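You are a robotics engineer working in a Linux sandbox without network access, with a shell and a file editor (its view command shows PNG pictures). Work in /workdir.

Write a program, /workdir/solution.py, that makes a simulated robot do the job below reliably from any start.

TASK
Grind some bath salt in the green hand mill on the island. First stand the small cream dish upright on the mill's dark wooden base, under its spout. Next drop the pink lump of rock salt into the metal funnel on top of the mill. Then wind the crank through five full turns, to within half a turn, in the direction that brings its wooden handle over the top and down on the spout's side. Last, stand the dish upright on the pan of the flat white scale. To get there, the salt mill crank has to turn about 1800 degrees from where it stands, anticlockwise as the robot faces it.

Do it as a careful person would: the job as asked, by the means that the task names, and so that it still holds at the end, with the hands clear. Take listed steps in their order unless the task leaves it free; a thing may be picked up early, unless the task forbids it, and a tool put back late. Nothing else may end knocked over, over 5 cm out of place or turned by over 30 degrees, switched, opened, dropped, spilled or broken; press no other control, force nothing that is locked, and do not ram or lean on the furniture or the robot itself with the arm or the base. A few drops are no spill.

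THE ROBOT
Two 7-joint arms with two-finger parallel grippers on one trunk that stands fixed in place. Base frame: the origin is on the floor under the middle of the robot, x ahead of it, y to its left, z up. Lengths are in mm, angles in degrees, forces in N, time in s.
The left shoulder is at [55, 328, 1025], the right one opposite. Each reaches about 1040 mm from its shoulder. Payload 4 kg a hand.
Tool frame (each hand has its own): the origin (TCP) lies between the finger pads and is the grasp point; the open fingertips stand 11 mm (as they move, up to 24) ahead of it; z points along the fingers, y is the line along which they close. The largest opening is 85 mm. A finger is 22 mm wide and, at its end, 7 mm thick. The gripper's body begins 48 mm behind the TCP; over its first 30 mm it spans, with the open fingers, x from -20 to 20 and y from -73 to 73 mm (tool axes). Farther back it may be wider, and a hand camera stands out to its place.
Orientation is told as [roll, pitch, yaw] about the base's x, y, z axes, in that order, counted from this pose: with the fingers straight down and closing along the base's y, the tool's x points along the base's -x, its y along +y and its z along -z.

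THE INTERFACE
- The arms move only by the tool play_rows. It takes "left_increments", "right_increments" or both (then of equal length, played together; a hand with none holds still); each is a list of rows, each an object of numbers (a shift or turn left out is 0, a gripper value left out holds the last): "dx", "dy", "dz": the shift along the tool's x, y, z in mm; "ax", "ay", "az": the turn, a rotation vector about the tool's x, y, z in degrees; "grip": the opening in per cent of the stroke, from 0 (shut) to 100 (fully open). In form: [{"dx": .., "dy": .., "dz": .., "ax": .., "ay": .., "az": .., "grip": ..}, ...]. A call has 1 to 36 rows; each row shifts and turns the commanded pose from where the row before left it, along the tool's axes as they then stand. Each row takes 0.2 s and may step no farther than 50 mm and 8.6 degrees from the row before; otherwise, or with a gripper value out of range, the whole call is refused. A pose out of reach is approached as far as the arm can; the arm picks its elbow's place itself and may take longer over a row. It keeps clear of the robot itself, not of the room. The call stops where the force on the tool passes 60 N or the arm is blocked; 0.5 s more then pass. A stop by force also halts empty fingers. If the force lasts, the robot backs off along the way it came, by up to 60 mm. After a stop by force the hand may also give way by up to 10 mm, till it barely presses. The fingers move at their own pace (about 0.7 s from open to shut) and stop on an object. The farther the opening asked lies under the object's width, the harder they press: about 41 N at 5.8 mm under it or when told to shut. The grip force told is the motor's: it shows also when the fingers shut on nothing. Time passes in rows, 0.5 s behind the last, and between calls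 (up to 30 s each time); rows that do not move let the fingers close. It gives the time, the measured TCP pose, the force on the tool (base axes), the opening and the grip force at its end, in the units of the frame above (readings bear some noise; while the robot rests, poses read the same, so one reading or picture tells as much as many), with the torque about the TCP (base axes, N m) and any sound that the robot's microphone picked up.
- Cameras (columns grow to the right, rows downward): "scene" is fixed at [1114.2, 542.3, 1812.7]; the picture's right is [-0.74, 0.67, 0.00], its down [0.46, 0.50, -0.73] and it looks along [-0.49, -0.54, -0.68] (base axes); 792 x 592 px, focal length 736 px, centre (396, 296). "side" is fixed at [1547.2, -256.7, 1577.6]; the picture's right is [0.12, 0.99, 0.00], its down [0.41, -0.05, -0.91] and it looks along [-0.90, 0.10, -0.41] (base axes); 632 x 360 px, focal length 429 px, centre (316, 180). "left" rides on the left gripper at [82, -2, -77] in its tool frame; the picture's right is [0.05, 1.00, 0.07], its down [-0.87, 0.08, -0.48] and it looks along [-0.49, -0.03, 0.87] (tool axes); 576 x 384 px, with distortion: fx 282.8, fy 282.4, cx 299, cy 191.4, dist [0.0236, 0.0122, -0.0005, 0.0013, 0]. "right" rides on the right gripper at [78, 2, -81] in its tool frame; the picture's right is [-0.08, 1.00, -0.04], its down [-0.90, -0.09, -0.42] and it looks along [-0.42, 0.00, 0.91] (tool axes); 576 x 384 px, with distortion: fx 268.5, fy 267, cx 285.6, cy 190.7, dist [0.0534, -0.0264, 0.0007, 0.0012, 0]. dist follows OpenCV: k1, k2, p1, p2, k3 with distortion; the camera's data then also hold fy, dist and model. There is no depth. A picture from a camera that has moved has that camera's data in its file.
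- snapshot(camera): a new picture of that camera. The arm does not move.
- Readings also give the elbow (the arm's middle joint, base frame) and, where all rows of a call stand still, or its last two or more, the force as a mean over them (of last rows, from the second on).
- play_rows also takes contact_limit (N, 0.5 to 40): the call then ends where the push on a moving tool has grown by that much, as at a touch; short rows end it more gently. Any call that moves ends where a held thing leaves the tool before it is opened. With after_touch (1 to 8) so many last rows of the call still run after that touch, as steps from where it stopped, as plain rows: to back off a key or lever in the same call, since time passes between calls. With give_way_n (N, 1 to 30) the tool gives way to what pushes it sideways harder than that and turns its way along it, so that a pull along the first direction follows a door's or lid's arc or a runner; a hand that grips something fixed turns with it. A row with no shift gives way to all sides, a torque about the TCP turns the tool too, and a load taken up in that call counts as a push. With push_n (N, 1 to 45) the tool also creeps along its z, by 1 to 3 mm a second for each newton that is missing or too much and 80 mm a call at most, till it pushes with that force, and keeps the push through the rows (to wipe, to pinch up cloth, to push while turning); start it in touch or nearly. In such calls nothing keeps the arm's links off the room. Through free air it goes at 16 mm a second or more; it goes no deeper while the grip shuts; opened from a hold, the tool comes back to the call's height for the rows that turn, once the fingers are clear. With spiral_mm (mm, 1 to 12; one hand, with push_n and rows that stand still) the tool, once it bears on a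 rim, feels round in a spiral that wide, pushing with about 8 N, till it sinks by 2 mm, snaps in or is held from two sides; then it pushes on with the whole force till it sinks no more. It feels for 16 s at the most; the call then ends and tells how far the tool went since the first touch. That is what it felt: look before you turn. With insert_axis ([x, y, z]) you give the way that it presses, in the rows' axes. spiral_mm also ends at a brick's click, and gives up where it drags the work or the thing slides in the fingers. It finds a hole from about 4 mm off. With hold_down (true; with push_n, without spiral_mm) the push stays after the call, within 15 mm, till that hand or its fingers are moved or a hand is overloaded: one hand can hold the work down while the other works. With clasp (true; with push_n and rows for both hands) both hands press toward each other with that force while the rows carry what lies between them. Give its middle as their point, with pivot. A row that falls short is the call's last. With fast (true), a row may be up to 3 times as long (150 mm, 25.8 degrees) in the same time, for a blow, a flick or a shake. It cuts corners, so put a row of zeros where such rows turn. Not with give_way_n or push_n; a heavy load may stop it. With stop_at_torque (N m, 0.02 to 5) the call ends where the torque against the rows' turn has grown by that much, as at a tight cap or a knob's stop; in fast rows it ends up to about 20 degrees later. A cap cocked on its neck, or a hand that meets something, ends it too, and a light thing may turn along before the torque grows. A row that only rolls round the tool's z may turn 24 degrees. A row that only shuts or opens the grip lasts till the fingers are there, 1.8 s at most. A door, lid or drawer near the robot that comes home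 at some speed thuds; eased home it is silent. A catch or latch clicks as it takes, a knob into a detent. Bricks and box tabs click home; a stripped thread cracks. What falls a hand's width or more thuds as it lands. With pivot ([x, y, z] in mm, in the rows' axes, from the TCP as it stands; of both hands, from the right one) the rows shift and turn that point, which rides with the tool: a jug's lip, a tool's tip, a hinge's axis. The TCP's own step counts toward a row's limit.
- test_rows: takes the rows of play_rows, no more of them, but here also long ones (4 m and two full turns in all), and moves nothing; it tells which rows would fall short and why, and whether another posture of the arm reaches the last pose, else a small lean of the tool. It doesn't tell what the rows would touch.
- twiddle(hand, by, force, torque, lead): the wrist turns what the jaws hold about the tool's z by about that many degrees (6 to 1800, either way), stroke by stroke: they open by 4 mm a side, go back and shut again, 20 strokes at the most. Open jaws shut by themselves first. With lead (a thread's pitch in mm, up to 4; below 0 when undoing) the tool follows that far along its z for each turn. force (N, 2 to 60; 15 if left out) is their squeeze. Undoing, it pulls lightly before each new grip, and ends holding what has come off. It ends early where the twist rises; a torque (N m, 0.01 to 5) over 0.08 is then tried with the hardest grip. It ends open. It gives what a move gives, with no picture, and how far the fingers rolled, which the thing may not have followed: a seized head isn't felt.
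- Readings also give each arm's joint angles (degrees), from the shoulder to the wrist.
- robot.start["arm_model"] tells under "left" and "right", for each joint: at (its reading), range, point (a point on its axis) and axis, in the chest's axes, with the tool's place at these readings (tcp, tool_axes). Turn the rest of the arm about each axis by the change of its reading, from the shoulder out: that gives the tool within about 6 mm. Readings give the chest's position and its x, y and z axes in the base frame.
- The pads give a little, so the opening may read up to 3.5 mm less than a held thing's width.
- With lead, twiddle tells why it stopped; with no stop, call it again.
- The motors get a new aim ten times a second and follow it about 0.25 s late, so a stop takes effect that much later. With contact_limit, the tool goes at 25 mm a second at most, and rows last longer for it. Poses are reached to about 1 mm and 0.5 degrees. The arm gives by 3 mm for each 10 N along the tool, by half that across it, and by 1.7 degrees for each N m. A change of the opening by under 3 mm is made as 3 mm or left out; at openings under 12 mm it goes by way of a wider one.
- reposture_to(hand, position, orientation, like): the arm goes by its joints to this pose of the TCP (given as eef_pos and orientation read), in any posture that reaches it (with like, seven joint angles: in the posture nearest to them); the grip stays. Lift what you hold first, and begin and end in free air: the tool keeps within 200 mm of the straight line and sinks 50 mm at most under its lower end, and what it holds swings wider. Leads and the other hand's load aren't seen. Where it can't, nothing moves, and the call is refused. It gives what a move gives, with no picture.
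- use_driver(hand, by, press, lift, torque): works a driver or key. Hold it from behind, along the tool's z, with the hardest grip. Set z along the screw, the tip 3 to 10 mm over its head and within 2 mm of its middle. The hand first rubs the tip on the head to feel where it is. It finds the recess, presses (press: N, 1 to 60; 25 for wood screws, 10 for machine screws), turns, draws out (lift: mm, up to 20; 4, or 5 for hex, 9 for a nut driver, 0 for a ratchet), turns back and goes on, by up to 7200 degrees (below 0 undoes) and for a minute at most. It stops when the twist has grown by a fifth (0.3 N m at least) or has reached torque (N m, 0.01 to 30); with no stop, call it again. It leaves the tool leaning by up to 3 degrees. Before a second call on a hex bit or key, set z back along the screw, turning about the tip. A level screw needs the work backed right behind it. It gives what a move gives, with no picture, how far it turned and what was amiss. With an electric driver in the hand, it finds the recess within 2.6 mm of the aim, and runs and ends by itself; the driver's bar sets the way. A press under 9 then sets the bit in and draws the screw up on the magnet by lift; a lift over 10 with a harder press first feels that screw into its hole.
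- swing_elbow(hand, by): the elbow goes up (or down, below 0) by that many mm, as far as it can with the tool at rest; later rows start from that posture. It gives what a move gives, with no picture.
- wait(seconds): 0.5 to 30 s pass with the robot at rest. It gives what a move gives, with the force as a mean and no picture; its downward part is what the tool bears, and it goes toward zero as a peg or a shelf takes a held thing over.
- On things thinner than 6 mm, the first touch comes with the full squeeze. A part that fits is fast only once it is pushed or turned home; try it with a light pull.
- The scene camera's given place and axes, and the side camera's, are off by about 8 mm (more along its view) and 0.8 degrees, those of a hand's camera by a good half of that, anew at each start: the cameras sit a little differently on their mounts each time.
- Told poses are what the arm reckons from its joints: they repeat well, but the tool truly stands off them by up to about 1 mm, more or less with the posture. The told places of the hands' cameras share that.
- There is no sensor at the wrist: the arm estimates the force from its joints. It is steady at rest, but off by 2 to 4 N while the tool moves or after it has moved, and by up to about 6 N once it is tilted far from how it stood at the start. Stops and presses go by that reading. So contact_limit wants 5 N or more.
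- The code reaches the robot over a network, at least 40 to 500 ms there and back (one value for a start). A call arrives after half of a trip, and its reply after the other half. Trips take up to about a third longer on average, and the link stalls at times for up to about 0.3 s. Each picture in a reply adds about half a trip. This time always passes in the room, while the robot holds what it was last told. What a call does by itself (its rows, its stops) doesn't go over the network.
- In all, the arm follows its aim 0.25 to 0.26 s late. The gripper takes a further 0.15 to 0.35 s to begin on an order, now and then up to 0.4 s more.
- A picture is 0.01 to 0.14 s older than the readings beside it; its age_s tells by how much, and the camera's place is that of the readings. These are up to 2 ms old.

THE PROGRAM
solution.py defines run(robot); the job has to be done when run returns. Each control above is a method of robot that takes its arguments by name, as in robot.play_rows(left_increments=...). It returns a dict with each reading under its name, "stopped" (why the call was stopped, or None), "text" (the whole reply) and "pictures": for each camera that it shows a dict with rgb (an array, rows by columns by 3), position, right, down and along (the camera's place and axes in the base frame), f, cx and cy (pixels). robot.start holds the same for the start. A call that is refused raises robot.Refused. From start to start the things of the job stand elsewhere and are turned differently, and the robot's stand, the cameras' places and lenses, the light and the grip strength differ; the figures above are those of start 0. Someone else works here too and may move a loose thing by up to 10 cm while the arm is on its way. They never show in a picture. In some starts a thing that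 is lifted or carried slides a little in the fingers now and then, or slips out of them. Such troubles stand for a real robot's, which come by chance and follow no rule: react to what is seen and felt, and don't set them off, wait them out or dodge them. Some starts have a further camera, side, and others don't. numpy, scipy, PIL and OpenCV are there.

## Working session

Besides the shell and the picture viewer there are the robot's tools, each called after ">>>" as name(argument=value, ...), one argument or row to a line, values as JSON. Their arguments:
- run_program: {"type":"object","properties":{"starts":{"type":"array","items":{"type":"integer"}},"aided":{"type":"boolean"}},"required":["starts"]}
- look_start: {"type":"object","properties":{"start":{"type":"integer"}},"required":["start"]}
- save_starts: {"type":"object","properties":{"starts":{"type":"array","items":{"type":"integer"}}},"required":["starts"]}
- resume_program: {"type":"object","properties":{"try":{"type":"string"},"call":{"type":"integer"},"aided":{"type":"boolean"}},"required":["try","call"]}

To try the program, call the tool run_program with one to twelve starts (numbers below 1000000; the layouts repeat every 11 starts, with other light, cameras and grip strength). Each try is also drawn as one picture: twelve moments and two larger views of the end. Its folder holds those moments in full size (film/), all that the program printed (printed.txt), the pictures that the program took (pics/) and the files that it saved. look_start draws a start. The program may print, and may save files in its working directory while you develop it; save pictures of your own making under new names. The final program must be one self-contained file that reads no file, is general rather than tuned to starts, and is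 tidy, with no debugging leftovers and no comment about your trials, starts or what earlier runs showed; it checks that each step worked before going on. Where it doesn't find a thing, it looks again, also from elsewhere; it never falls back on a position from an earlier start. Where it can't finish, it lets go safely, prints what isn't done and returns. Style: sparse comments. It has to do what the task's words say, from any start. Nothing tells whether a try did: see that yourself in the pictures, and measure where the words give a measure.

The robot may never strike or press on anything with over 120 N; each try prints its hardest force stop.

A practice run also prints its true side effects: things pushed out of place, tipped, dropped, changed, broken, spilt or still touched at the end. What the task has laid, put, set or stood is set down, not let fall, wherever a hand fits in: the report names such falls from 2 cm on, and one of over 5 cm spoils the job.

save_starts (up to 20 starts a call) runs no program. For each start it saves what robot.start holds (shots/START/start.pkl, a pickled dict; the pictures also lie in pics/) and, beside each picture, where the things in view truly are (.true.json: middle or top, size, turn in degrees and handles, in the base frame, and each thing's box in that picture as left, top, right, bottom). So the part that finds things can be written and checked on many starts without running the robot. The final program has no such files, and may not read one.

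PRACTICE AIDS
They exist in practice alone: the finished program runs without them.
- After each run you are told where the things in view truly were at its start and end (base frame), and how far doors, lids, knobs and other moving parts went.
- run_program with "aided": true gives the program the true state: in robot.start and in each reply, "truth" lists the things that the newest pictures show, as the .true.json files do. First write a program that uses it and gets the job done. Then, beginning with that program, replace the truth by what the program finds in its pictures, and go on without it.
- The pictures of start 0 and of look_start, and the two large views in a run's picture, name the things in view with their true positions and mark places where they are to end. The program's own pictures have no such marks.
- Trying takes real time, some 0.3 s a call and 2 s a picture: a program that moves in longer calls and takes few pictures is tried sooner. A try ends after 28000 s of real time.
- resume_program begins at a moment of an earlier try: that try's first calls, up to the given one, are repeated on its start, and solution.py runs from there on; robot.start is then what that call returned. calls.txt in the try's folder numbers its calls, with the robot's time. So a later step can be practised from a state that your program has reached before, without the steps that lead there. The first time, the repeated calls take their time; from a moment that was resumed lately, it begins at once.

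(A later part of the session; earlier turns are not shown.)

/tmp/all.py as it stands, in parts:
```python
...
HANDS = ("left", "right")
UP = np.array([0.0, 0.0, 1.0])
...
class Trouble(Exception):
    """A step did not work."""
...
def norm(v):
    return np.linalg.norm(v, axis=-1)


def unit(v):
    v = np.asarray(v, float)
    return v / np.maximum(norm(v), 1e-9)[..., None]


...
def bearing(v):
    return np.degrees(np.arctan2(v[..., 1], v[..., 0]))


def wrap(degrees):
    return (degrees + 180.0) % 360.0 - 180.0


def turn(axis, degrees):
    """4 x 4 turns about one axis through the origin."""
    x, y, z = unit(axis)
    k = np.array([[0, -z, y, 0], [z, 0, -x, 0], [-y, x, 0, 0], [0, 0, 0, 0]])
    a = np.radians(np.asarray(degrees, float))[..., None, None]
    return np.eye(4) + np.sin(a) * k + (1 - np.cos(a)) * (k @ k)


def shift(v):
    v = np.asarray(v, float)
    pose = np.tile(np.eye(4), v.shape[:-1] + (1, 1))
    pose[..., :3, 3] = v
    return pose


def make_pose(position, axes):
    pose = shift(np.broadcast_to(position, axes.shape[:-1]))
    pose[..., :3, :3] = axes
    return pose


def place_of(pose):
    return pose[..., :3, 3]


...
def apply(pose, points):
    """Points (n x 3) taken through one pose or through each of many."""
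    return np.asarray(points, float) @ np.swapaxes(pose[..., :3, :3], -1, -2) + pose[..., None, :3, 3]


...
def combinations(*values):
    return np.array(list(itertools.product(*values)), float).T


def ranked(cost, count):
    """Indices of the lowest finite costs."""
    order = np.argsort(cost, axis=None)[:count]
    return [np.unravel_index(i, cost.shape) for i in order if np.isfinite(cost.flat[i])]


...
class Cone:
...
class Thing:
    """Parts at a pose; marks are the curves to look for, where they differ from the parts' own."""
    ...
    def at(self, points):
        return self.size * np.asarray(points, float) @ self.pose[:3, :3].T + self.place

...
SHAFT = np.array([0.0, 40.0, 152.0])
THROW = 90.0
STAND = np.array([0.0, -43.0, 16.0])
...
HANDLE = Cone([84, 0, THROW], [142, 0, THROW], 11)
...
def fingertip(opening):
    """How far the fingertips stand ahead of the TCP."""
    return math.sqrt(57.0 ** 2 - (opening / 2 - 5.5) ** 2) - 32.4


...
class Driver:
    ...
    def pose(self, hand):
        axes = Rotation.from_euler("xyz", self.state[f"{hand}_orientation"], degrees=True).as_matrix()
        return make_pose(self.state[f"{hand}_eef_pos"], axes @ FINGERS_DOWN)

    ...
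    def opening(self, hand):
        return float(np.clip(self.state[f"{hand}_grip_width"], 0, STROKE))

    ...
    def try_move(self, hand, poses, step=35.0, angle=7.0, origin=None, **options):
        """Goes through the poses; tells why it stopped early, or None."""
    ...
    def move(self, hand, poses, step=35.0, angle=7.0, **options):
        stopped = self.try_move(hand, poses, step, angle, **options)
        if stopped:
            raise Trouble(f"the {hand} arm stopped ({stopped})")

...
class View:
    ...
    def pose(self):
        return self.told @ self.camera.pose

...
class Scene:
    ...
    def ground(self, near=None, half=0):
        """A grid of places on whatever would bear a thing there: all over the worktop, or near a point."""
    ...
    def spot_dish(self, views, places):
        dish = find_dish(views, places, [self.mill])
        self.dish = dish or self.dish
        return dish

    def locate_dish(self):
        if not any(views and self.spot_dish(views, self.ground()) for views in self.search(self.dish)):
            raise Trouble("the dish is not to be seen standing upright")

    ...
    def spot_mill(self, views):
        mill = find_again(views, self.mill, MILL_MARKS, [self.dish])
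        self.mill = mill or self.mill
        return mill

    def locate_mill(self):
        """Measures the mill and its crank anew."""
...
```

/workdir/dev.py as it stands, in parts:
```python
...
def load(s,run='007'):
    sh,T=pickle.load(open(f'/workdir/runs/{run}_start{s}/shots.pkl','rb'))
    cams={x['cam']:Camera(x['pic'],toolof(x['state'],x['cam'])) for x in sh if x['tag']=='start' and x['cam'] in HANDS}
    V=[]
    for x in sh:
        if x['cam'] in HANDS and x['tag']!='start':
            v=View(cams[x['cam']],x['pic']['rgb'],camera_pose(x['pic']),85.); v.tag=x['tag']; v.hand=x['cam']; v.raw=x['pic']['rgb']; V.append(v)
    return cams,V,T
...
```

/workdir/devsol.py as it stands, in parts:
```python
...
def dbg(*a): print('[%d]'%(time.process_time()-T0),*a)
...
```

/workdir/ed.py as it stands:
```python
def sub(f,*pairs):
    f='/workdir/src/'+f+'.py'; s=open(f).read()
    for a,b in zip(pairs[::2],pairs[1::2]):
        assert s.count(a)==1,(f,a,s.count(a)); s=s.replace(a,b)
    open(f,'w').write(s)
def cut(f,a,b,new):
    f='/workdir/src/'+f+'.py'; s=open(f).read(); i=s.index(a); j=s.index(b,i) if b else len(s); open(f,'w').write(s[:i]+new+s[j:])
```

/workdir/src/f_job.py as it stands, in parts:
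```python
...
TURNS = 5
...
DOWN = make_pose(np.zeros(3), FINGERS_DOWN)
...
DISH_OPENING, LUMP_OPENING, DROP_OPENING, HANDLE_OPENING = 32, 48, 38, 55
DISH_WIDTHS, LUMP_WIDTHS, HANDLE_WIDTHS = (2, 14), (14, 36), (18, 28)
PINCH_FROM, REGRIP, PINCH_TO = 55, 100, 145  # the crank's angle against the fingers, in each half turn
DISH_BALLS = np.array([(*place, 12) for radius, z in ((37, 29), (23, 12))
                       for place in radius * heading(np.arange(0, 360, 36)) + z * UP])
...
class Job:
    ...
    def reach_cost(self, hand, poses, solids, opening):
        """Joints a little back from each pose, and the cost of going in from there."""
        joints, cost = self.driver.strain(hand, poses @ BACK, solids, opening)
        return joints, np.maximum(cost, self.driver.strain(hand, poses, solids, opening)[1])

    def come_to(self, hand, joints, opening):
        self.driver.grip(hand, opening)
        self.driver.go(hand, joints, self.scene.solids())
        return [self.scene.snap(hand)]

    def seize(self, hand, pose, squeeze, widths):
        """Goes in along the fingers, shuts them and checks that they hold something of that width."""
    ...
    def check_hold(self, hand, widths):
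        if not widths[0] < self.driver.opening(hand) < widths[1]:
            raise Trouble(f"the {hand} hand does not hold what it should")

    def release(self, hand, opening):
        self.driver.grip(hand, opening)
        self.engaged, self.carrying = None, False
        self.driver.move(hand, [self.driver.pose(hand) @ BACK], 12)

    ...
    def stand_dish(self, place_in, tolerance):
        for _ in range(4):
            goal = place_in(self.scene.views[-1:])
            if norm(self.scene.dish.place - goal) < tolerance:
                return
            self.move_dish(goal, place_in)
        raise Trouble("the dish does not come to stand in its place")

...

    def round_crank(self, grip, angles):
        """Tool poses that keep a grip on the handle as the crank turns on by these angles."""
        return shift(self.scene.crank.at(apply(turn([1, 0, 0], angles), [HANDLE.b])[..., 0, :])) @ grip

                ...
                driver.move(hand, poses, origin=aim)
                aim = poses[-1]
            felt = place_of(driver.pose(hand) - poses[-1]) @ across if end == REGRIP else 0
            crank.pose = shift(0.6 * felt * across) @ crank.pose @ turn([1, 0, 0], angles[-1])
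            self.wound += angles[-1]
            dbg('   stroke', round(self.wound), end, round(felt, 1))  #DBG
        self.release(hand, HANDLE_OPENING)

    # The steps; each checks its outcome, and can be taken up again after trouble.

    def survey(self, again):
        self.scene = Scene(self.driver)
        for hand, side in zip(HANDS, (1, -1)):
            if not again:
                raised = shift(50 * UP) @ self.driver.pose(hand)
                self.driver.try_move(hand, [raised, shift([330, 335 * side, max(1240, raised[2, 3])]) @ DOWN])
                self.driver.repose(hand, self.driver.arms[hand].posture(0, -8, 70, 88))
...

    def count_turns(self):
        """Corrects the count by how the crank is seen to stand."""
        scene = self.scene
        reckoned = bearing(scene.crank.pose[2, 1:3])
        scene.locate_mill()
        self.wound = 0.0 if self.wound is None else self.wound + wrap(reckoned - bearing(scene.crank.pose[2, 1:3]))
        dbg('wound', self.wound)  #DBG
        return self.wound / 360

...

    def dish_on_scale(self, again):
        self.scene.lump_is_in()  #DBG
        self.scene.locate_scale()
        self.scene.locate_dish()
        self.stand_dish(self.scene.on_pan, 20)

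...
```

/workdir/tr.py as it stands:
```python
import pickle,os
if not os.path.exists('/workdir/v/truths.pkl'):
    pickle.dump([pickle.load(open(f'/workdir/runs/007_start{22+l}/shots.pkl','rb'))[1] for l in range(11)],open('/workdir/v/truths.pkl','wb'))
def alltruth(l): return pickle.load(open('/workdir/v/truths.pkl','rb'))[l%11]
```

```bash
cd /workdir && cat src/e_scene.py src/dbg.py src/resume.py src/x2.py build.sh rep.sh ed.py; ls runs | tail -30
```

```text
# ---------------------------------------------------------------- the island

SWEEPS = (((48, 10, -28), 14, 36, 96), ((68, 30, -8), 4, 46, 112), ((60, 22, -12, -45), 22, 28, 84))


class Scene:
    """What is known of the island and its things, and the looking that keeps it current."""

    def __init__(self, driver):
        self.driver = driver
        self.cameras = {hand: Camera(*driver.first_pictures[hand]) for hand in HANDS}
        self.views = []
        self.fixed = [Box([300, -2000, 0], [2000, 2000, WORKTOP + 280])]
        self.mill = self.crank = self.scale = self.dish = self.lump = self.worktop = self.clutter = None

    def solids(self, *without):
        known = [self.mill, self.crank, self.scale, self.dish, self.lump, self.clutter, *self.fixed]
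        return [solid for solid in known if solid and solid not in without]

    def snap(self, hand):
        self.driver.rest()
        picture = self.driver.robot.snapshot(camera=hand)["pictures"][hand]
        self.views.append(View(self.cameras[hand], picture["rgb"], camera_pose(picture), self.driver.opening(hand)))
        dbg_view(self, hand, picture)  #DBG
        return self.views[-1]

    def look(self, target, distance, side=UP, hands=HANDS):
        """A view of the target from as near to that side as a hand gets, in a list; none if no hand gets there."""
        azimuth, slope, roll, farther = combinations(range(0, 360, 20), range(4, 55, 10), range(-90, 91, 30), (1, 1.3))
        eyes = (shift(target) @ turn(UP, azimuth) @ turn([0, 1, 0], slope) @ shift(np.outer(farther * distance, UP))
                @ turn([1, 1, 0], 180) @ turn(UP, roll) @ turn([1, 0, 0], -7))
        off = np.degrees(np.arccos(unit(place_of(eyes) - target) @ unit(side))) + 60 * (farther - 1)
        spots = ring(target + 5 * UP, 25)[::6]
        off += 60 * np.mean([~in_sight(spot + 0 * place_of(eyes), place_of(eyes), [self.mill]) for spot in spots], 0)
        wide = [lambda points: distance_to(self.solids(), points) - 30]
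        options = []
        for hand in hands:
            joints, cost = self.driver.strain(hand, eyes @ np.linalg.inv(self.cameras[hand].mount), wide, STROKE)
            cost = cost + off / 4 + np.abs(joints - self.driver.joints(hand)).sum(-1) / 80
            options += [(cost[i], hand, joints[i]) for i in ranked(cost, 20)[::7]]
        for _, hand, joints in sorted(options, key=lambda option: option[0]):
            try:
                self.driver.go(hand, joints, self.solids())
            except NoWay:
                continue
            if self.driver.opening(hand) < STROKE - 5:
                self.driver.grip(hand, STROKE)
            return [self.snap(hand)]
        return []

    def sweep(self, facings, lean, elbow, wrist):
        for hand, sign in zip(HANDS, (1, -1)):
            for facing in facings:
                self.driver.go(hand, self.driver.arms[hand].posture(sign * facing, lean, elbow, wrist), self.solids())
                self.snap(hand)

    def explore(self):
        """Corrects the cameras and finds everything."""
        pads = []
        for sweep in SWEEPS:
            self.sweep(*sweep)
            pads = pads or [pad_sighting(camera, [view for view in self.views if view.camera is camera])
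                            for camera in self.cameras.values()]
            self.mill = self.mill or find_mill(self.views)
            self.scale = self.mill and find_scale(self.views, self.mill.place[2])
            if self.scale:
                break
        else:
            raise Trouble(f"the {'scale' if self.mill else 'mill'} is not to be seen")
        self.map_island()
        for hand in HANDS[::-1]:
            self.look_at_mill([hand])
        self.look(self.scale.at(PAN - [60, 0, 0]), 360)
        spreads = {camera: [3, 3, 3, 0.4, 0.4, 0.4, 0] for camera in self.cameras.values()}
        spreads.update({thing: [5, 5, 5, 0, 0, 2, 1.5] for thing in (self.mill, self.scale)})
        fit(pads + list(itertools.product(self.views, (self.mill, self.scale))), spreads, (6, 4, 3, 3, 2, 2, 1.5), [self.mill])
        self.map_island()
        self.crank = find_crank(self.views[-5:], self.mill) or self.crank
        self.dish = find_dish(self.views, self.ground(), [self.mill])
        self.locate_dish()
        self.lump = find_lump(self.views, self.ground(), [self.mill, self.crank, self.dish])
        self.locate_lump()
        self.fixed.pop()
        self.clutter = Clutter(self.views, self.worktop, self.solids(*self.fixed))
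        dbg_scene(self)  #DBG

    def map_island(self):
        """The top, the rail and the appliances behind it and past the scale; last, a layer for things not yet mapped."""
        rail = find_rail(self.views, self.scale)
        rail.pose[2, 3] = self.mill.place[2]
        self.worktop = find_worktop(self.views, rail, self.mill)
        (left, front, _), (right, back, _) = self.worktop.parts[0].ends
        blocks = [(left, front, -4), (left, back, 162), (0, back - 45, 162), (left + 400, 70, 400),
                  (right + 10, front, 160), (right + 380, front, 260), (left, front, 85)]
        self.fixed = [Thing([Box([x, y, -900], [2000, 2000, top])], rail.pose) for x, y, top in blocks]
        self.crank = self.crank or Thing([SWEEP], self.mill.pose @ shift(SHAFT))

    def ground(self, near=None, half=0):
        """A grid of places on whatever would bear a thing there: all over the worktop, or near a point."""
        low, high = self.worktop.parts[0].ends
        places = self.worktop.at(lattice(low, high, 3)[:, :, 0]) if near is None else patch(near, half, 3)
        places[..., 2] = self.worktop.place[2]
        for thing, top in ((self.mill, STAND[2]), (self.scale, PAN[2])):
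            places[thing(places + 8 * UP) < 0, 2] += thing.size * top
        return places

    def free_places(self, thing):
        """Places on the worktop with room for the thing, near to both arms."""
        places = self.ground()[::8, ::8].reshape(-1, 3)
        room = np.minimum(distance_to(self.solids(thing, self.fixed[0]), places + 12 * UP), 90)
        inland = self.worktop(places[:, None] + ring(-30 * UP, 60)).max(-1) < 0
        stretch = np.max([norm(places - arm.shoulder) for arm in self.driver.arms.values()], 0)
        cost = np.where((room > 62) & inland & (norm(places - thing.place) > 80), stretch - 3 * room, np.inf)
        for _ in range(5):
            for i in ranked(cost, 1):
                yield places[i]
                cost[norm(places - places[i]) < 80] = np.inf

    def look_at_mill(self, hands=HANDS):
        sides = np.array([[0.2, -1, 1.1], [1, 0.4, 1.1]]) @ self.mill.pose[:3, :3].T
        return [view for side in sides for view in self.look(self.mill.at([15, 15, 140]), 400, side, hands)]

    def search(self, thing, distance=270):
        """Views of where a thing last was, from several sides, and then of the whole worktop."""
        low, high = self.worktop.parts[0].ends * [1, 1, 0]
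        if thing:
            yield self.look(thing.place, distance)
            for azimuth in (180, 90, 270):
                yield self.look(thing.place, distance + 60, 1.2 * UP + heading(azimuth))
        for x in np.linspace(low[0] + 130, high[0] - 200, 4):
            yield self.look(self.worktop.at([x, (low[1] + high[1]) / 2, 0]), 420)

    def spot_dish(self, views, places):
        dish = find_dish(views, places, [self.mill])
        self.dish = dish or self.dish
        return dish

    def locate_dish(self):
        if not any(views and self.spot_dish(views, self.ground()) for views in self.search(self.dish)):
            raise Trouble("the dish is not to be seen standing upright")

    def spot_lump(self, views, places):
        lump = find_lump(views, places, [self.mill, self.crank, self.dish])
        self.lump = lump or self.lump
        return lump

    def locate_lump(self):
        if not any(views and self.spot_lump(views, self.ground()) for views in self.search(self.lump)):
            raise Trouble("the lump is not to be seen")

    def lump_is_in(self):
        for side in (UP, 5 * UP + heading(180)):
            views = self.look(self.mill.at(FUNNEL.b), 220, side)
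            self.spot_mill(views)
            if any(funnel_is_loaded(view, self.mill) for view in views):
                return True
        return False

    def under_spout(self, views):
        self.spot_mill(views)
        return self.mill.at(STAND)

    def on_pan(self, views):
        self.spot_scale(views)
        return self.scale.at(PAN)

    def spot_mill(self, views):
        mill = find_again(views, self.mill, MILL_MARKS, [self.dish])
        self.mill = mill or self.mill
        return mill

    def locate_mill(self):
        """Measures the mill and its crank anew."""
        views = self.look_at_mill()
        for azimuth in (180, 60, 300):
            crank = views and self.spot_mill(views) and find_crank(views, self.mill)
            if crank:
                self.crank = crank
                return
            views += self.look(self.mill.at(SHAFT), 450, 1.5 * UP + heading(azimuth))
        raise Trouble("the mill and its crank are not to be seen")

    def spot_scale(self, views):
        scale = find_again(views, self.scale, SCALE_MARKS, [self.dish])
        self.scale = scale or self.scale
        return scale

    def locate_scale(self):
        if not any(views and self.spot_scale(views) for views in self.search(self.scale, 340)):
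            raise Trouble("the scale is not to be seen")




import pickle, time
np.set_printoptions(suppress=True, precision=1, linewidth=200, legacy='1.25')
SHOTS=[]; T0=time.process_time()
def dbg(*a): print('[%d]'%(time.process_time()-T0),*a)
def dbg_state(d, h, n):
    L=d.state
    extra={k:v for k,v in L.items() if k not in d.robot.start and 'allow' not in k and k!='truth' and 'mean force' not in k}
    print('  ',L['t'],h[0].upper(),n,L[h+'_eef_pos'],'F',L[h+'_wrist_force'],'w',L[h+'_grip_width'],L[h+'_gripper_force'],'q',[round(x) for x in L[h+'_joint angles']],L['stopped'] or '',extra or '')
def dbg_things(s): return {n:(t.pose.copy(),t.size) for n in ('mill','crank','dish','lump','scale','worktop') if (t:=getattr(s,n))}
def dbg_view(s, hand, pic):
    import sys
    f=sys._getframe(2); names=[]
    while f and f.f_code.co_name!='run': names.append(f.f_code.co_name); f=f.f_back
    tag='/'.join(n for n in names[::-1] if n[0]!='<')
    print('   PIC',len(SHOTS),hand,tag)
    SHOTS.append(dict(tag=tag,cam=hand,pic=pic,tool=s.driver.pose(hand),opening=s.driver.opening(hand),things=dbg_things(s)))
def dbg_scene(s):
    for n,(p,k) in dbg_things(s).items(): print('SCENE',n,place_of(p),round(float(bearing(p[:3,0])),1),round(k,3),end='; ')
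    print([place_of(c.pose) for c in s.cameras.values()], s.worktop and s.worktop.parts[0].ends[0])
def dbg_end(job):
    dbg_scene(job.scene); dbg('END')
    pickle.dump((SHOTS,{h:c.pose for h,c in job.scene.cameras.items()}),open('shots.pkl','wb')); SHOTS.clear()
    print(' '*3000)

def rebuild(robot, folder, index):
    """Job as it stood at picture `index` of an earlier try."""
    sh,cal=pickle.load(open(f'/workdir/runs/{folder}/shots.pkl','rb'))
    class R: start=pickle.load(open('/workdir/shots/0/start.pkl','rb'))
    job=Job(R); d=job.driver; d.robot=robot; d.state=robot.start; s=job.scene
    for h in HANDS:
        x=next(x for x in sh if x['cam']==h); s.cameras[h]=Camera(x['pic'],x['tool']); s.cameras[h].pose=cal[h]
    sp=dict(mill=(MILL,None),crank=(CRANK,None),dish=(DISH,DISH_MARKS),lump=(LUMP,None),scale=(SCALE,SCALE_MARKS))
    def put(i):
        for n in sp: setattr(s,n,Thing(sp[n][0],sh[i]['things'][n][0],sp[n][1],sh[i]['things'][n][1]) if n in sh[i]['things'] else None)
    n=sum('explore' in x['tag'] for x in sh); put(n)
    V=[View(s.cameras[x['cam']],x['pic']['rgb'],camera_pose(x['pic']),x['opening']) for x in sh[:max(n,index+1)]]
    s.views=V[:n]; s.map_island(); s.fixed.pop(); s.clutter=Clutter(s.views,s.worktop,s.solids(*s.fixed)); s.views=V; put(index)
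    return job
def dbg_state(*a): pass
def dbg(*a): print(*a,end=';' if 'stroke' not in a[0] or a[2]!=145 else '\n')
def run(robot):
    job=rebuild(robot,'011_start34',24); job.wound=0.
    job.come_to=lambda *a:[]
    job.wind()
cd /workdir/src; cat a_head.py a_shapes.py b_arm.py c_view.py d_find.py e_scene.py f_job.py > /tmp/all.py
if [ "$1" = final ]; then grep -v '#DBG' /tmp/all.py > ../solution.py; else cat /tmp/all.py dbg.py > ../solution.py; fi
cat /tmp/all.py dbg.py > ../devsol.py
# rep.sh run : short report per start
for d in runs/$1_start*; do echo "== $d"; grep -v '^   [0-9P]' $d/printed.txt | grep -E 'Trouble|Done|Not done|held|funnel|wound|File|Error|crank plan|lowered|pinch' | grep -v STEP | sed -E 's/^\[[0-9]*\] //; s/stopped in row [0-9]+ \((left|right) hand\): //; s/the force on the tool changed.*/T/; s/; the commanded.*//; s/\.0([,)])/\1/g; s/crank plan //; s/(wound [0-9]+)\.[0-9]*/\1/; s/held ([0-9.]+) \[[^]]*\]/h \1/; s/lowered \[.* (-?[0-9.]+) ?\]/low \1/' | cut -c1-130 | tr '\n' ';' | sed 's/  */ /g' | cut -c1-${2:-900}; echo; done
def sub(f,*pairs):
    f='/workdir/src/'+f+'.py'; s=open(f).read()
    for a,b in zip(pairs[::2],pairs[1::2]):
        assert s.count(a)==1,(f,a,s.count(a)); s=s.replace(a,b)
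    open(f,'w').write(s)
def cut(f,a,b,new):
    f='/workdir/src/'+f+'.py'; s=open(f).read(); i=s.index(a); j=s.index(b,i) if b else len(s); open(f,'w').write(s[:i]+new+s[j:])
002_start0
003_start0
004_start2
005_start2
007_start22
007_start23
007_start24
007_start25
007_start26
007_start27
007_start28
007_start29
007_start30
007_start31
007_start32
008_start33
008_start35
009_start33
010_start33
011_start34
011_start35
011_start37
012_start34
013_start34
014_start36
014_start38
014_start39
014_start40
```

```bash
cd /workdir && grep -n -E 'stroke|give|Trouble|wound|crank plan' runs/014_start36/printed.txt | sed -n 1,20p; echo ...; grep -n -E 'stroke|give|Trouble|wound|crank plan' runs/014_start36/printed.txt | sed -n 52,90p; ls runs/014_start36
```

```text
82:Trouble: the lump is no longer where it was.
124:[21] wound 0.0
127:[22] crank plan left [(4.7, 50.0, 75.0, 0.0, 12.0, 6.0)]
128:[22] crank plan right [(4.0, 50.0, 45.0, 0.0, 12.0, 6.0)]
139:[23]    give [-0.6  0.1  0. ]
141:[23]    give [-0.5  3.  -0.5]
143:[23]    give [-0.8  3.3  0.1]
145:[23]    stroke 11 145 0
148:[23]    stroke 101 235 0
151:[23]    give [-0.6 -0.1 -2. ]
153:[23]    give [-0.6  1.1  0.2]
155:[23]    give [-0.5  0.6  0.5]
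157:[23]    stroke 146 100 0.3
161:[23]    give [-0.1 -0.4  0.2]
163:[23]    give [-0.1  1.3  0.4]
165:[23]    give [-0.   0.2  0.8]
167:[23]    stroke 191 145 0
170:[23]    stroke 281 235 0
173:[23]    give [-0.   0.5 -3.2]
175:[23]    give [0.1 1.8 1.4]
...
253:[23]    give [-0.6  2.2  0.4]
255:[23]    stroke 911 145 0
258:[23]    stroke 1001 235 0
261:[23]    give [ 0.1 -0.  -3.7]
263:[23]    give [-0.1  2.2  0.8]
265:[23]    give [0.3 1.2 1.6]
267:[23]    stroke 1046 100 1.0
271:[23]    give [-0.3  0.7  0.5]
273:[23]    give [-0.3  3.3  0.8]
275:[23]    give [-0.3  2.6  1.3]
277:[23]    stroke 1091 145 0
280:[23]    stroke 1181 235 0
283:[23]    give [-0.5 -0.8  1.7]
285:[23]    give [-0.4 -0.7  0.2]
287:[23]    give [-0.5  0.  -0.7]
289:[23]    stroke 1226 100 0.2
293:[23]    give [-0.4  0.4 -2. ]
295:[23]    give [-0.2  2.  -2.7]
297:[23]    give [-0.5  2.5 -3.2]
299:[23]    stroke 1271 145 0
302:[23]    stroke 1361 235 0
305:[23]    give [ 0.4  0.4 -2.7]
307:[23]    give [0.1 2.4 1.4]
309:[23]    give [0.4 0.8 0.3]
311:[23]    stroke 1406 100 -0.0
315:Trouble: the right hand does not hold what it should.
329:[25] wound 1247.2943079716877
332:[25] crank plan left [(5.1, 50.0, 75.0, 0.0, 12.0, 6.0)]
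333:[25] crank plan right [(4.0, 50.0, 45.0, 0.0, 12.0, 6.0)]
345:[26]    give [ 0.6 -0.9  0.1]
347:[26]    give [ 0.5 -0.2 -0.3]
349:[26]    give [ 0.4 -0.4  0.2]
351:[26]    stroke 1271 145 0
354:[26]    stroke 1361 235 0
357:[26]    give [ 0.8 -0.3 -1.6]
359:[26]    give [0.7 1.  1.3]
361:[26]    give [0.7 0.2 0.4]
363:[26]    stroke 1406 100 0.6
367:Trouble: the right hand does not hold what it should.
calls.txt
film
film.png
pics
printed.txt
shots.pkl
solution.py
```

```bash
cd /workdir && for s in 014_start39 011_start37; do echo == $s; grep -E 'stroke|give|Trouble|wound|crank plan' runs/$s/printed.txt | sed -E 's/^\[[0-9]*\] +//' | tr '\n' ';' | sed 's/  */ /g' | cut -c1-3000; echo; done
```

```text
== 014_start39
Trouble: the dish is no longer where it was.;wound 0.0;crank plan left [(3.9, 50.0, -15.0, 0.0, 12.0, 6.0)];crank plan right [(3.8, 40.0, -90.0, 180.0, 12.0, 6.0)];give [-0.1 -0.1 -0.9];give [-0.1 3.7 -0.1];give [-0.1 4.7 -0.2];stroke 10 100 -0.2;give [-0.6 0.3 -0.4];give [-0.3 5.1 0.8];give [-0.5 4.6 0.9];stroke 55 145 0;stroke 145 235 0;give [-1.5 0.4 -4.2];give [-1.4 1.8 1.6];give [-1.1 1.5 2.2];stroke 190 100 -2.5;give [-0.7 -0.6 1.3];give [-0.8 -0.2 2. ];give [-0.9 -1.8 2.5];stroke 235 145 0;stroke 325 235 0;give [ 0.2 0.9 -2. ];give [-0.1 3.1 1.8];give [-0.6 3.7 0.1];stroke 370 100 1.3;give [-0.2 -0. 0.5];give [-0.2 3.3 0.8];give [-0.2 3.5 0.8];stroke 415 145 0;stroke 505 235 0;give [-0.4 1. -2.6];give [-0.4 2.9 1.1];give [0. 2.7 1.2];stroke 550 100 -1.6;give [-0.3 0. 0.8];give [-0.2 0.4 1.5];give [-0.3 0.1 1.5];stroke 595 145 0;stroke 685 235 0;give [-0.2 0.9 -2.3];give [-0.2 3.2 2. ];give [-0.3 3.2 0.3];stroke 730 100 1.4;give [-0.1 0.1 0.4];give [-0.2 3.5 1. ];give [-0.1 2.8 0.9];stroke 775 145 0;stroke 865 235 0;give [-0.4 0.8 -2.7];give [-0.3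 3. 1.1];give [-0.2 2.7 1.1];stroke 910 100 -1.7;give [-0.7 -0.6 0.8];give [-0.6 0. 1.6];give [-0.8 0.2 1.4];stroke 955 145 0;stroke 1045 235 0;give [ 0.1 0.9 -2.9];give [-0.4 3.9 1.6];give [-0.4 4.5 0.9];stroke 1090 100 1.9;give [-0.3 1.1 0.5];give [-0.4 1.5 2. ];give [-0.2 -0.3 1.8];stroke 1135 145 0;stroke 1225 235 0;give [ 0.1 -0.3 2.1];give [ 0.1 1.1 -0.3];give [ 0.2 -0.4 -0.7];stroke 1270 100 -0.3;give [-0.9 -0.6 0.1];give [-0.9 0.6 -1.2];give [-0.9 0.1 -0.8];stroke 1315 145 0;stroke 1405 235 0;give [-0.2 0.1 -0.8];give [-0.4 -0.4 1.4];give [-0.1 1.7 -0.5];stroke 1450 100 -0.2;give [-0.1 0.1 -0.4];give [ 0. 2.3 -1.1];give [ 0.1 2.3 -1.4];stroke 1495 145 0;stroke 1585 235 0;give [-1.3 -0.9 1.2];give [-1.1 -0.2 -0.4];give [-1. 0.7 -0.2];stroke 1630 100 -0.4;give [-0.7 -0.4 -0.1];give [-0.6 -1.8 -0.2];give [-0.9 -2. -0.7];stroke 1675 145 0;stroke 1765 235 0;give [ 0.5 -0.9 -1.1];give [0. 0.7 1. ];give [-0.1 -0.1 0.4];stroke 1805 100 0.5;wound 1805.5918781179976;

== 011_start37
wound 0.0;crank plan left [(5.9, 20.0, 60.0, 180.0, 12.0, 6.0)];crank plan right [(15.2, 20.0, 75.0, 180.0, 12.0, 12.0)];stroke 36 True [0.5 2.3 0.4];stroke 111 False [ 0.7 -0.4 0.3];stroke 163 True [ 0.5 -1.9 1.6];stroke 216 True [ 0.8 -1.5 -1.2];stroke 291 False [ 0.3 -0.2 0.2];stroke 343 True [2. 1.5 2.1];stroke 396 True [0.3 0.3 4.9];stroke 471 False [ 0.6 -0.4 0.7];stroke 523 True [ 0.5 -1.6 2.1];stroke 576 True [ 0.4 -1.8 -0.6];stroke 651 False [ 0.7 -0.2 0.9];stroke 703 True [1.4 0.6 2.9];stroke 756 True [0.9 0.9 3.9];stroke 831 False [ 0.3 -0. 0.8];stroke 883 True [ 0.2 -1.7 2.3];stroke 936 True [ 0.8 -0.1 1. ];stroke 1011 False [ 0.3 -0.2 0.8];stroke 1063 True [1.6 0.9 3.3];stroke 1116 True [ 1.4 -1.2 4.5];stroke 1191 False [ 1.2 -0.8 -0. ];stroke 1243 True [-0.2 0.7 3.6];stroke 1296 True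 [ 0.5 -2.8 3.2];stroke 1371 False [ 0.7 -0.1 0.8];stroke 1423 True [0.5 0.2 0.8];stroke 1476 True [ 2. -0.8 2.7];stroke 1551 False [ 0.3 -0.6 -0.6];stroke 1603 True [-0.2 1. 4.2];stroke 1656 True [-0.2 -2.7 4.1];stroke 1731 False [ 0.3 -0.3 0.7];stroke 1783 True [2.3 0.5 4.2];stroke 1808 True [1.8 0.1 6.9];wound 1800.9040235674129;
```

```bash
cd /workdir && export OMP_NUM_THREADS=1 OPENBLAS_NUM_THREADS=1; cat > t15.py <<'E'
import pickle,glob,sys,numpy as np
for d in sorted(glob.glob('runs/0*_start*')):
    if d[5:8]<sys.argv[1]: continue
    try: sh,cal=pickle.load(open(d+'/shots.pkl','rb'))
    except Exception as e: continue
    a=[]
    for x in sh:
        if 'crank' in x['things']:
            p=x['things']['crank'][0]; v=round(float(np.degrees(np.arctan2(p[2,1],p[2,2]))))
            if not a or a[-1]!=v: a.append(v)
    print(d,a)
E
python3 t15.py 007; python3 -c "
import json,glob
j=json.load(open(sorted(glob.glob('shots/0/pics/*scene*.true.json'))[0]))
for t in j if isinstance(j,list) else j.items():
    if 'mill' in str(t): print(t)
"; grep -E 'stroke|Trouble|wound|crank plan' runs/014_start38/printed.txt | sed -E 's/^\[[0-9]*\] +//' | tr '\n' ';' | cut -c1-900; echo; grep -E 'stroke|Trouble|wound|crank plan' runs/014_start40/printed.txt | sed -E 's/^\[[0-9]*\] +//' | tr '\n' ';' | cut -c1-900
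```

```text
('things', [{'name': 'salt dish', 'centre': [604.0, -116.0, 917.0], 'size': [96.0, 91.0, 41.0], 'yaw': 88.0, 'tilt': 0, 'foot_top_z': [896.0, 937.0], 'box': [323, 317, 382, 367]}, {'name': "stand under the mill's chute", 'top': [638.0, 258.0, 912.0], 'size': [80.0, 80.0], 'yaw': -167.0}, {'name': 'rock salt lump', 'centre': [744.0, -172.0, 906.0], 'size': [27.0, 23.0, 20.0], 'yaw': 101.0, 'tilt': 0, 'foot_top_z': [896.0, 916.0], 'box': [256, 366, 271, 384]}, {'name': 'salt mill', 'centre': [648.0, 216.0, 1024.0], 'size': [170.0, 200.0, 257.0], 'yaw': -167.0, 'tilt': 0, 'foot_top_z': [896.0, 1153.0], 'box': [391, 334, 576, 586]}, {'name': 'salt mill crank', 'centre': [560.0, 155.0, 1123.0], 'handles': [[545.0, 151.0, 1138.0]], 'moves': 'turns', 'axis': [-0.98, -0.22, 0.0], 'pivot': [598.0, 163.0, 1048.0], 'now': 0.0, 'shut_open': [0.0, 360.0], 'box': [497, 300, 532, 339]}, {'name': 'herb scale pan', 'top': [814.0, -489.0, 914.0], 'size': [146.0, 140.0], 'yaw': -85.0}, {'name': 'granite pestle', 'centre': [640.0, -327.0, 914.0], 'size': [141.0, 42.0, 42.0], 'yaw': 93.0, 'tilt': 67, 'foot_top_z': [884.0, 944.0], 'box': [231, 266, 287, 320]}])
Trouble: the dish is no longer where it was.;wound 0.0;crank plan left [];crank plan right [(4.7, 40.0, 30.0, 0.0, 12.0, 6.0)];stroke 85 235 0;stroke 130 100 -0.4;stroke 175 145 0;stroke 265 235 0;stroke 310 100 3.2;stroke 355 145 0;stroke 445 235 0;stroke 490 100 0.2;stroke 535 145 0;stroke 625 235 0;stroke 670 100 3.0;stroke 715 145 0;stroke 805 235 0;stroke 850 100 0.7;stroke 895 145 0;stroke 985 235 0;stroke 1030 100 2.9;stroke 1075 145 0;stroke 1165 235 0;stroke 1210 100 0.5;Trouble: the right hand does not hold what it should.;wound 1254.0307386254997;crank plan left [];crank plan right [(5.0, 40.0, 30.0, 0.0, 12.0,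 6.0)];stroke 1345 235 0;stroke 1390 100 -0.0;Trouble: the right hand does not hold what it should.;wound 1248.1007930381893;crank plan left [];crank plan right [(5.0, 40.0, 30.0, 0.0, 12.0, 6.0)];stroke 1255 145 0;stroke 1345 235 0;stroke 1390 100 0.3;Trouble: the right

Trouble: the lump is no longer where it was.;wound 0.0;crank plan left [(4.4, 30.0, 60.0, 180.0, 12.0, 6.0)];crank plan right [(5.6, 40.0, 75.0, 0.0, 12.0, 6.0)];stroke 26 145 0;stroke 116 235 0;stroke 161 100 0.6;stroke 206 145 0;stroke 296 235 0;stroke 341 100 -1.5;stroke 386 145 0;stroke 476 235 0;stroke 521 100 1.1;stroke 566 145 0;stroke 656 235 0;stroke 701 100 -1.5;stroke 746 145 0;stroke 836 235 0;stroke 881 100 1.0;stroke 926 145 0;stroke 1016 235 0;stroke 1061 100 -1.5;stroke 1106 145 0;stroke 1196 235 0;stroke 1241 100 0.0;stroke 1286 145 0;stroke 1376 235 0;stroke 1421 100 0.3;Trouble: the left hand does not hold what it should.;wound 1247.6019281563072;crank plan left [(4.4, 20.0, 60.0, 180.0, 12.0, 6.0)];crank plan right [(6.2, 40.0, 75.0, 0.0, 12.0, 6.0)];stroke 1286 145 0;stroke 1376 235 0;stroke 1421 100 -0.6;Trouble: the left hand does not hold what it should.;wound 124Traceback (most recent call last):
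  File "/workdir/t15.py", line 8, in <module>
    if 'crank' in x['things']:
                  ~^^^^^^^^^^
KeyError: 'things'
```

```bash
cd /workdir && export OMP_NUM_THREADS=1 OPENBLAS_NUM_THREADS=1; python3 t15.py 008; python3 - <<'E'
import json,glob,numpy as np
for n in range(20):
    j=json.load(open(sorted(glob.glob(f'shots/{n}/pics/*scene*.true.json'))[0]))
    for t in j['things']:
        if t['name']=='salt mill crank':
            d=np.array(t['handles'][0])-t['pivot']; ax=np.array(t['axis']); d=d-ax*(d@ax)
            print(n,round(float(np.degrees(np.arctan2(np.cross(ax,[0,0,1])@d,d[2])))),t['now'],end='; ')
E
echo; sed -n 296,316p runs/014_start36/printed.txt | cut -c1-170
```

```text
runs/008_start33 [0, -180, -162, -107, 163, -162]
runs/008_start35 []
runs/011_start34 [0, 125, 174, 175]
runs/011_start35 [0]
runs/011_start37 [0, -1, 7, 3]
runs/014_start36 [0, -1, -35, 167, -35, 167, -35, 167, -35, 167, -35, 167]
runs/014_start38 [0, 130, 174, -50, 168, -50, 168, -50, 168, -50, 168]
runs/014_start39 [0, 5, 6]
runs/014_start40 [0, -1, -20, 167, -20, 167, -20, 167, -20, 166, -20, 167]
0 0 0.0; 1 0 0.0; 2 0 0.0; 3 -1 0.0; 4 0 0.0; 5 0 0.0; 6 0 0.0; 7 0 -0.0; 8 0 0.0; 9 0 0.0; 10 0 0.0; 11 0 0.0; 12 0 0.0; 13 0 0.0; 14 -1 0.0; 15 0 0.0; 16 0 0.0; 17 0 0.0; 18 0 -0.0; 19 0 0.0; 
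   391.0 R 2 [568.4, -309.2, 963.2] F [0.7, 2.2, 5.5] w 22.1 16.5 q [26, 41, -14, 101, 72, 82, -90]  
[23]    give [-0.5  2.5 -3.2]
   392.0 R 2 [555.2, -329.6, 965.0] F [3.3, 1.8, 4.2] w 22.1 16.3 q [24, 39, -14, 105, 73, 80, -92]  
[23]    stroke 1271 145 0
   394.2 R 3 [555.1, -329.7, 965.0] F [-0.8, 0.2, -2.3] w 25.6 0.1 q [24, 39, -14, 105, 73, 80, -92]  
   396.2 R 7 [516.3, -389.1, 1061.3] F [-0.4, 2.4, -3.8] w 25.9 1.0 q [18, 22, -14, 112, 70, 78, -79]  
[23]    stroke 1361 235 0
   397.1 R 1 [515.7, -390.5, 1057.9] F [0.0, 3.6, -2.6] w 25.9 2.0 q [18, 22, -14, 112, 71, 78, -80]  
   399.2 R 3 [516.1, -389.8, 1057.8] F [0.8, 5.2, -1.3] w 22.1 16.7 q [18, 22, -14, 112, 71, 78, -80]  
[23]    give [ 0.4  0.4 -2.7]
   400.2 R 2 [520.0, -384.2, 1081.1] F [-4.5, -0.9, -4.0] w 22.1 16.6 q [19, 21, -14, 108, 69, 80, -75]  
[23]    give [0.1 2.4 1.4]
   401.9 R 2 [527.8, -371.5, 1104.7] F [-4.7, 0.7, -3.5] w 22.1 15.1 q [20, 20, -14, 104, 68, 83, -71]  
[23]    give [0.4 0.8 0.3]
   402.9 R 2 [537.8, -356.0, 1122.5] F [-6.5, 0.1, -2.6] w 22.1 16.9 q [21, 21, -14, 99, 67, 86, -68]  
[23]    stroke 1406 100 -0.0
   404.9 R 3 [537.9, -355.8, 1122.7] F [-1.8, 0.1, -2.2] w 25.6 0.1 q [21, 21, -14, 99, 67, 86, -68]  
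   406.0 R 2 [535.4, -361.3, 1116.3] F [-0.6, 0.7, -0.7] w 25.6 0.2 q [21, 21, -14, 101, 67, 85, -70]  
   407.4 R 3 [535.4, -361.2, 1116.3] F [-0.6, 0.8, -0.6] w 19.5 0.0 q [21, 21, -14, 101, 67, 85, -70]  
Trouble: the right hand does not hold what it should.
   409.0 R 3 [535.4, -361.2, 1116.3] F [-0.6, 0.7, -0.6] w 45.4 0.0 q [21, 21, -14, 101, 67, 85, -70]  
```

```bash
cd /workdir && cp -r src /tmp/src_before_single_pinch && cat > /tmp/e.py <<'E'
from ed import *
sub('f_job','''PINCH_FROM, REGRIP, PINCH_TO = 55, 100, 145  # the crank's angle against the fingers, in each half turn
''','''PINCH_FROM, PINCH_MIDDLE, PINCH_TO = 55, 100, 145  # the crank's angle against the fingers, in each half turn
ROLLING = HANDLE.radii[0] * math.radians(PINCH_TO - PINCH_MIDDLE)
''')
cut('f_job','    def round_crank(','    # The steps; each','''    def still_to_wind(self):
        return 360 * TURNS - self.wound

    def phase(self, grip):
        """The fingers' direction in the crank's plane, and how far the crank has been wound past it."""
        axes = self.scene.crank.pose[:3, :3]
        fingers = unit(grip[..., :3, 2] @ axes * [0, 1, 1])
        return fingers @ axes.T, np.sign(self.still_to_wind()) * bearing(fingers[..., ::-1])

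    def round_crank(self, grip, tuck, angles):
        """Tool poses that follow the handle as it is wound on by these angles. Pinched, the handle rolls along
        the pads, so the hand gains on it. Where the fingers point outward they draw back by the tuck."""
        fingers, phase = self.phase(grip)
        pinches = [PINCH_FROM, PINCH_TO, PINCH_FROM + 180, PINCH_TO + 180]
        depth = (ROLLING * np.interp(phase + angles, pinches, [1, -1, -1, 1], period=360)
                 - tuck * np.interp(phase + angles, [-35, -20, 25, 45], [0, 1, 1, 0], period=360))
        handle = apply(turn([np.sign(self.still_to_wind()), 0, 0], angles), [HANDLE.b])[..., 0, :]
        return shift(self.scene.crank.at(handle) + depth[..., None] * fingers) @ grip

    def plan_crank(self):
        """A hand, its joints, a grip and a tuck with which it can follow the handle all the way round."""
        scene, options = self.scene, []
        lean, roll, flip, inward, tuck = combinations(range(10, 71, 10), range(-105, 106, 15), (0, 180), (12, 24), (0, 14))
        grips = (make_pose(np.zeros(3), scene.mill.pose[:3, :3]) @ shift(np.outer(-inward, [1, 0, 0]))
                 @ turn([1, 0, 0], roll) @ turn([0, 1, 0], lean) @ DOWN @ turn(UP, flip) @ shift(-6 * UP))
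        pad_left = (fingertip(22) - 6) * np.cos(np.radians(lean)) + 11 * np.sin(np.radians(lean)) - ROLLING
        solids = scene.solids(scene.crank) + [Thing([Cone([65, 0, 0], [75, 0, 0], THROW + 6)], scene.crank.pose)]
        for hand in HANDS:
            joints, cost = self.reach_cost(hand, self.round_crank(grips, tuck, 0), solids, HANDLE_OPENING)
            for angle in range(0, 360, 15):
                fine = np.isfinite(cost)
                there, strain = self.driver.strain(hand, self.round_crank(grips[fine], tuck[fine], angle), solids, 27)
                straight_wrist = 4 * np.exp(-(there[:, 5] / 25) ** 2)
                cost[fine] = np.maximum(cost[fine], strain + straight_wrist)
            cost += 40 / pad_left + tuck / 10 - inward / 40 - 0.5 * grips[:, 2, 0]
            options += [(cost[i], hand, joints[i], grips[i], tuck[i]) for i in ranked(cost, 1)]
            dbg('crank plan', hand, [(round(cost[i], 1), lean[i], roll[i], flip[i], inward[i], tuck[i]) for i in ranked(cost, 1)])  #DBG
        if not options:
            raise Trouble("neither hand can follow the crank round")
        return min(options, key=lambda option: option[0])[1:]

    def pinched_stroke(self, hand, aim, poses, width):
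        """Leads the pinched handle through the poses, giving way along the crank; returns the last aim."""
        driver, hub = self.driver, self.scene.crank.pose
        spokes = unit((place_of(poses - poses[0]) + THROW * hub[:3, 2]))
        for i in range(0, len(poses) - 1, 2):
            self.check_hold(hand, (width - 1.5, width + 3))
            poses = shift(place_of(driver.pose(hand) - poses[i]) @ spokes[i] * spokes[i]) @ poses
            dbg('   give', place_of(driver.pose(hand) - aim) @ np.array([hub[:3, 0], np.cross(spokes[i], hub[:3, 0]), spokes[i]]).T)  #DBG
            stopped = driver.try_move(hand, poses[i + 1:i + 3], origin=aim)
            aim = driver.pose(hand) if stopped else poses[i + 2]
            # The handle's turning in the fingers can be mistaken for its loss.
            if stopped and "left the tool" not in stopped or norm(place_of(driver.pose(hand) - aim)) > 15:
                raise Trouble("the crank does not follow the hand")
        self.check_hold(hand, (width - 1.5, width + 3))
        return aim

    def wind(self):
        """Slack fingers push the handle where it moves across them, and pinch it where it moves along them."""
        driver, scene, crank = self.driver, self.scene, self.scene.crank
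        hand, joints, grip, tuck = self.plan_crank()
        planned = scene.mill.at(SHAFT + HANDLE.b)
        scene.spot_mill(self.come_to(hand, joints, HANDLE_OPENING))
        if norm(scene.mill.at(SHAFT + HANDLE.b) - planned) > 12:
            raise Trouble("the mill is no longer where it was")
        aim, across = self.round_crank(grip, tuck, 0), grip[:3, 1]
        self.seize(hand, aim, 17, HANDLE_WIDTHS)
        width, pinched = driver.opening(hand), False
        driver.grip(hand, width + 4)
        while abs(left := self.still_to_wind()) > 1:
            phase = self.phase(grip)[1] % 180
            end = next(end for end in (PINCH_FROM, PINCH_MIDDLE, PINCH_TO, PINCH_FROM + 180) if end > phase + 5)
            if pinched != (PINCH_FROM < end <= PINCH_TO):
                pinched = not pinched
                driver.grip(hand, width - 2.5 if pinched else width + 4)
            stroke = np.clip(left, phase - end, end - phase)
            poses = self.round_crank(grip, tuck, np.linspace(0, abs(stroke), 7))
            if pinched:
                aim = self.pinched_stroke(hand, aim, poses, width)
            else:
                driver.move(hand, poses, origin=aim)
                aim = poses[-1]
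            felt = place_of(driver.pose(hand) - poses[-1]) @ across if end == PINCH_MIDDLE else 0
            crank.pose = shift(0.6 * felt * across) @ crank.pose @ turn([1, 0, 0], stroke)
            self.wound += stroke
            dbg('   stroke', round(self.wound), end, round(felt, 1))  #DBG
        self.release(hand, HANDLE_OPENING)

''')
cut('f_job','    def count_turns(','    def dish_on_scale','''    def turns_are_made(self):
        """Corrects the count by how the crank is seen to stand, and tells whether it is full."""
        scene = self.scene
        reckoned = bearing(scene.crank.pose[2, 2:0:-1])
        scene.locate_mill()
        seen = bearing(scene.crank.pose[2, 2:0:-1])
        change = wrap(seen - reckoned)
        if abs(reckoned) < 20 and abs(seen) > 150:  # a crank that falls from the top swings past the bottom
            change = seen - math.copysign(360, seen) - reckoned
        self.wound = 0.0 if self.wound is None else self.wound + change
        dbg('wound', self.wound)  #DBG
        return abs(self.still_to_wind()) < 30

    def five_turns(self, again):
        if not self.turns_are_made():
            if not self.scene.spot_dish(self.scene.views[-2:], self.scene.ground(self.scene.mill.at(STAND), 40)):
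                self.scene.locate_dish()
            self.stand_dish(self.scene.under_spout, 15)
            self.wind()
            if not self.turns_are_made():
                raise Trouble("the crank does not stand at five turns")

''')
E
PYTHONPATH=/workdir python3 /tmp/e.py && sh build.sh && cat simall.sh sim.py | head -80
```

```text
export OMP_NUM_THREADS=1 OPENBLAS_NUM_THREADS=1; sh build.sh; seq $1 $2 | xargs -P2 -n1 python3 sim.py 2>&1 | sed "s/pinch //g; s/'//g"
"""planner test: kinematic mock with perception replaced by truth"""
import sys,os,io,contextlib,time,pickle
import numpy as np
import devsol as S
from devsol import *
from tr import alltruth
src=open('/workdir/mock.py').read(); exec(src[src.index('class Mock'):src.index("if __name__")])
def tpose(t): return shift([*t['centre'][:2],t['foot_top_z'][0]])@turn(UP,t['yaw'])
def setup(n):
    l=n%11; T=pickle.load(open(f'/workdir/runs/007_start{22+l}/shots.pkl','rb'))[1]
    P={k:tpose(T[v]) for k,v in dict(mill='salt mill',dish='salt dish',lump='rock salt lump',scale='herb scale',mortar='granite mortar',pestle='granite pestle',tray='lump tray').items()}
    mk=lambda:dict(mill=Thing(MILL,P['mill']),dish=Thing(DISH,shift(place_of(P['dish'])),DISH_MARKS),lump=Thing(LUMP,shift(place_of(P['lump'])+10*UP)),scale=Thing(SCALE,P['scale'],SCALE_MARKS),
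        mortar=Thing([Cone([0,0,0],[0,0,80],82)],P['mortar']),pestle=Thing([Box([-78,-27,0],[78,27,50])],P['pestle']),tray=Thing([Box([-88,-68,0],[88,68,20])],P['tray']))
    if n>=11:
        rng=np.random.default_rng(n); P0=dict(P)
        while True:
            P.update(P0)
            for k,r,a in (('mill',40,15),('dish',100,0),('lump',100,0)): P[k]=shift(rng.uniform(0,r)*heading(rng.uniform(0,360)))@P[k]@turn(UP,rng.uniform(-a,a))
            W=mk(); ok=True
            for k,r in (('dish',60),('lump',28)):
                q=W['scale'].local(W[k].place); ok&=-790<q[0] and -170<q[1]<150 and min(float(t(W[k].place+z*UP)) for j,t in W.items() if j!=k for z in (0,10))>r
            ok&=W['scale'].local(W['mill'].place)[1]<125
            if ok: break
        c=place_of(P['dish']); G=shift(c+[*rng.uniform(-40,40,2),0])@turn(UP,rng.uniform(-10,10))@shift(-c)
        for k in P: P[k]=G@P[k]
    return mk()
def trial(n):
    W=setup(n); R=Mock(n%11); held={}; log=dict(gap=99,fall=[])
    rail=Thing(RAIL,W['scale'].pose@shift([0,240,0]))
    others=[W[k] for k in('mortar','pestle','tray')]
    class V:
        def __init__(s,camera,*a): s.camera=camera
    S.View=V; S.pad_sighting=lambda *a:None; S.fit=lambda *a,**k:None; S.agreement=lambda *a:.7
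    cp=lambda k:(lambda *a:W[k].moved(W[k].pose.copy()))
    S.find_mill,S.find_scale,S.find_dish,S.find_lump,S.find_held_dish=map(cp,('mill','scale','dish','lump','dish'))
    S.find_rail=lambda *a:rail; S.find_worktop=lambda *a:Thing([Box([-836,-450,-60],[125,-30,0])],rail.pose)
    S.find_crank=lambda *a:Thing(CRANK,W['mill'].pose@shift(SHAFT)); S.find_again=lambda v,t,*a:t; S.Clutter=lambda *a:(lambda p:distance_to(others,p))
    S.funnel_is_loaded=lambda *a:W['lump'].place[2]>W['mill'].place[2]+150
    S.dbg_view=lambda *a:None; S.dbg_end=lambda *a:None
    def on_grip(h):
        T=R.arm[h].forward(R.q[h])[0]
        if h in held and R.w[h]>28: k=held.pop(h)[0]; log['fall'].append((k[0]+h[0].upper(),round(W[k].place[2]-W['mill'].place[2]))); W['dish'].pose[2,3]+=7*(k=='dish')
        elif R.w[h]<20:
            p=apply(T,[[0,0,14]])[0]
            for k,w in (('dish',6),('lump',25)):
                if W[k](p)<2: held[h]=(k,np.linalg.inv(T)@W[k].pose); R.w[h]=w; return
            R.w[h]=21.6
    def on_step(h):
        if h in held: W[held[h][0]].pose=R.arm[h].forward(R.q[h])[0]@held[h][1]
        g=R.arm[h].gaps(R.q[h],others+[Thing([BASE,funnel_wall,*HOUSING],W['mill'].pose),rail,W['scale']],R.w[h]).min(); log['gap']=min(log['gap'],round(g,1))
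    R.on_grip,R.on_step=on_grip,on_step
    out=io.StringIO(); t=time.time()
    with contextlib.redirect_stdout(out): S.run(R)
    out=out.getvalue(); open(f'/tmp/sim{n}.txt','w').write(out)
    print(n,'cpu',round(time.time()-t),log,[l.split('] ')[1] for l in out.splitlines() if 'pinch' in l and l[0]=='['],flush=True)
    for l in sorted(set(l for l in out.splitlines() if l[0] not in ' [SD' or 'File' in l)): print('    ',l[:200])
for n in sys.argv[1:]: trial(int(n))
```

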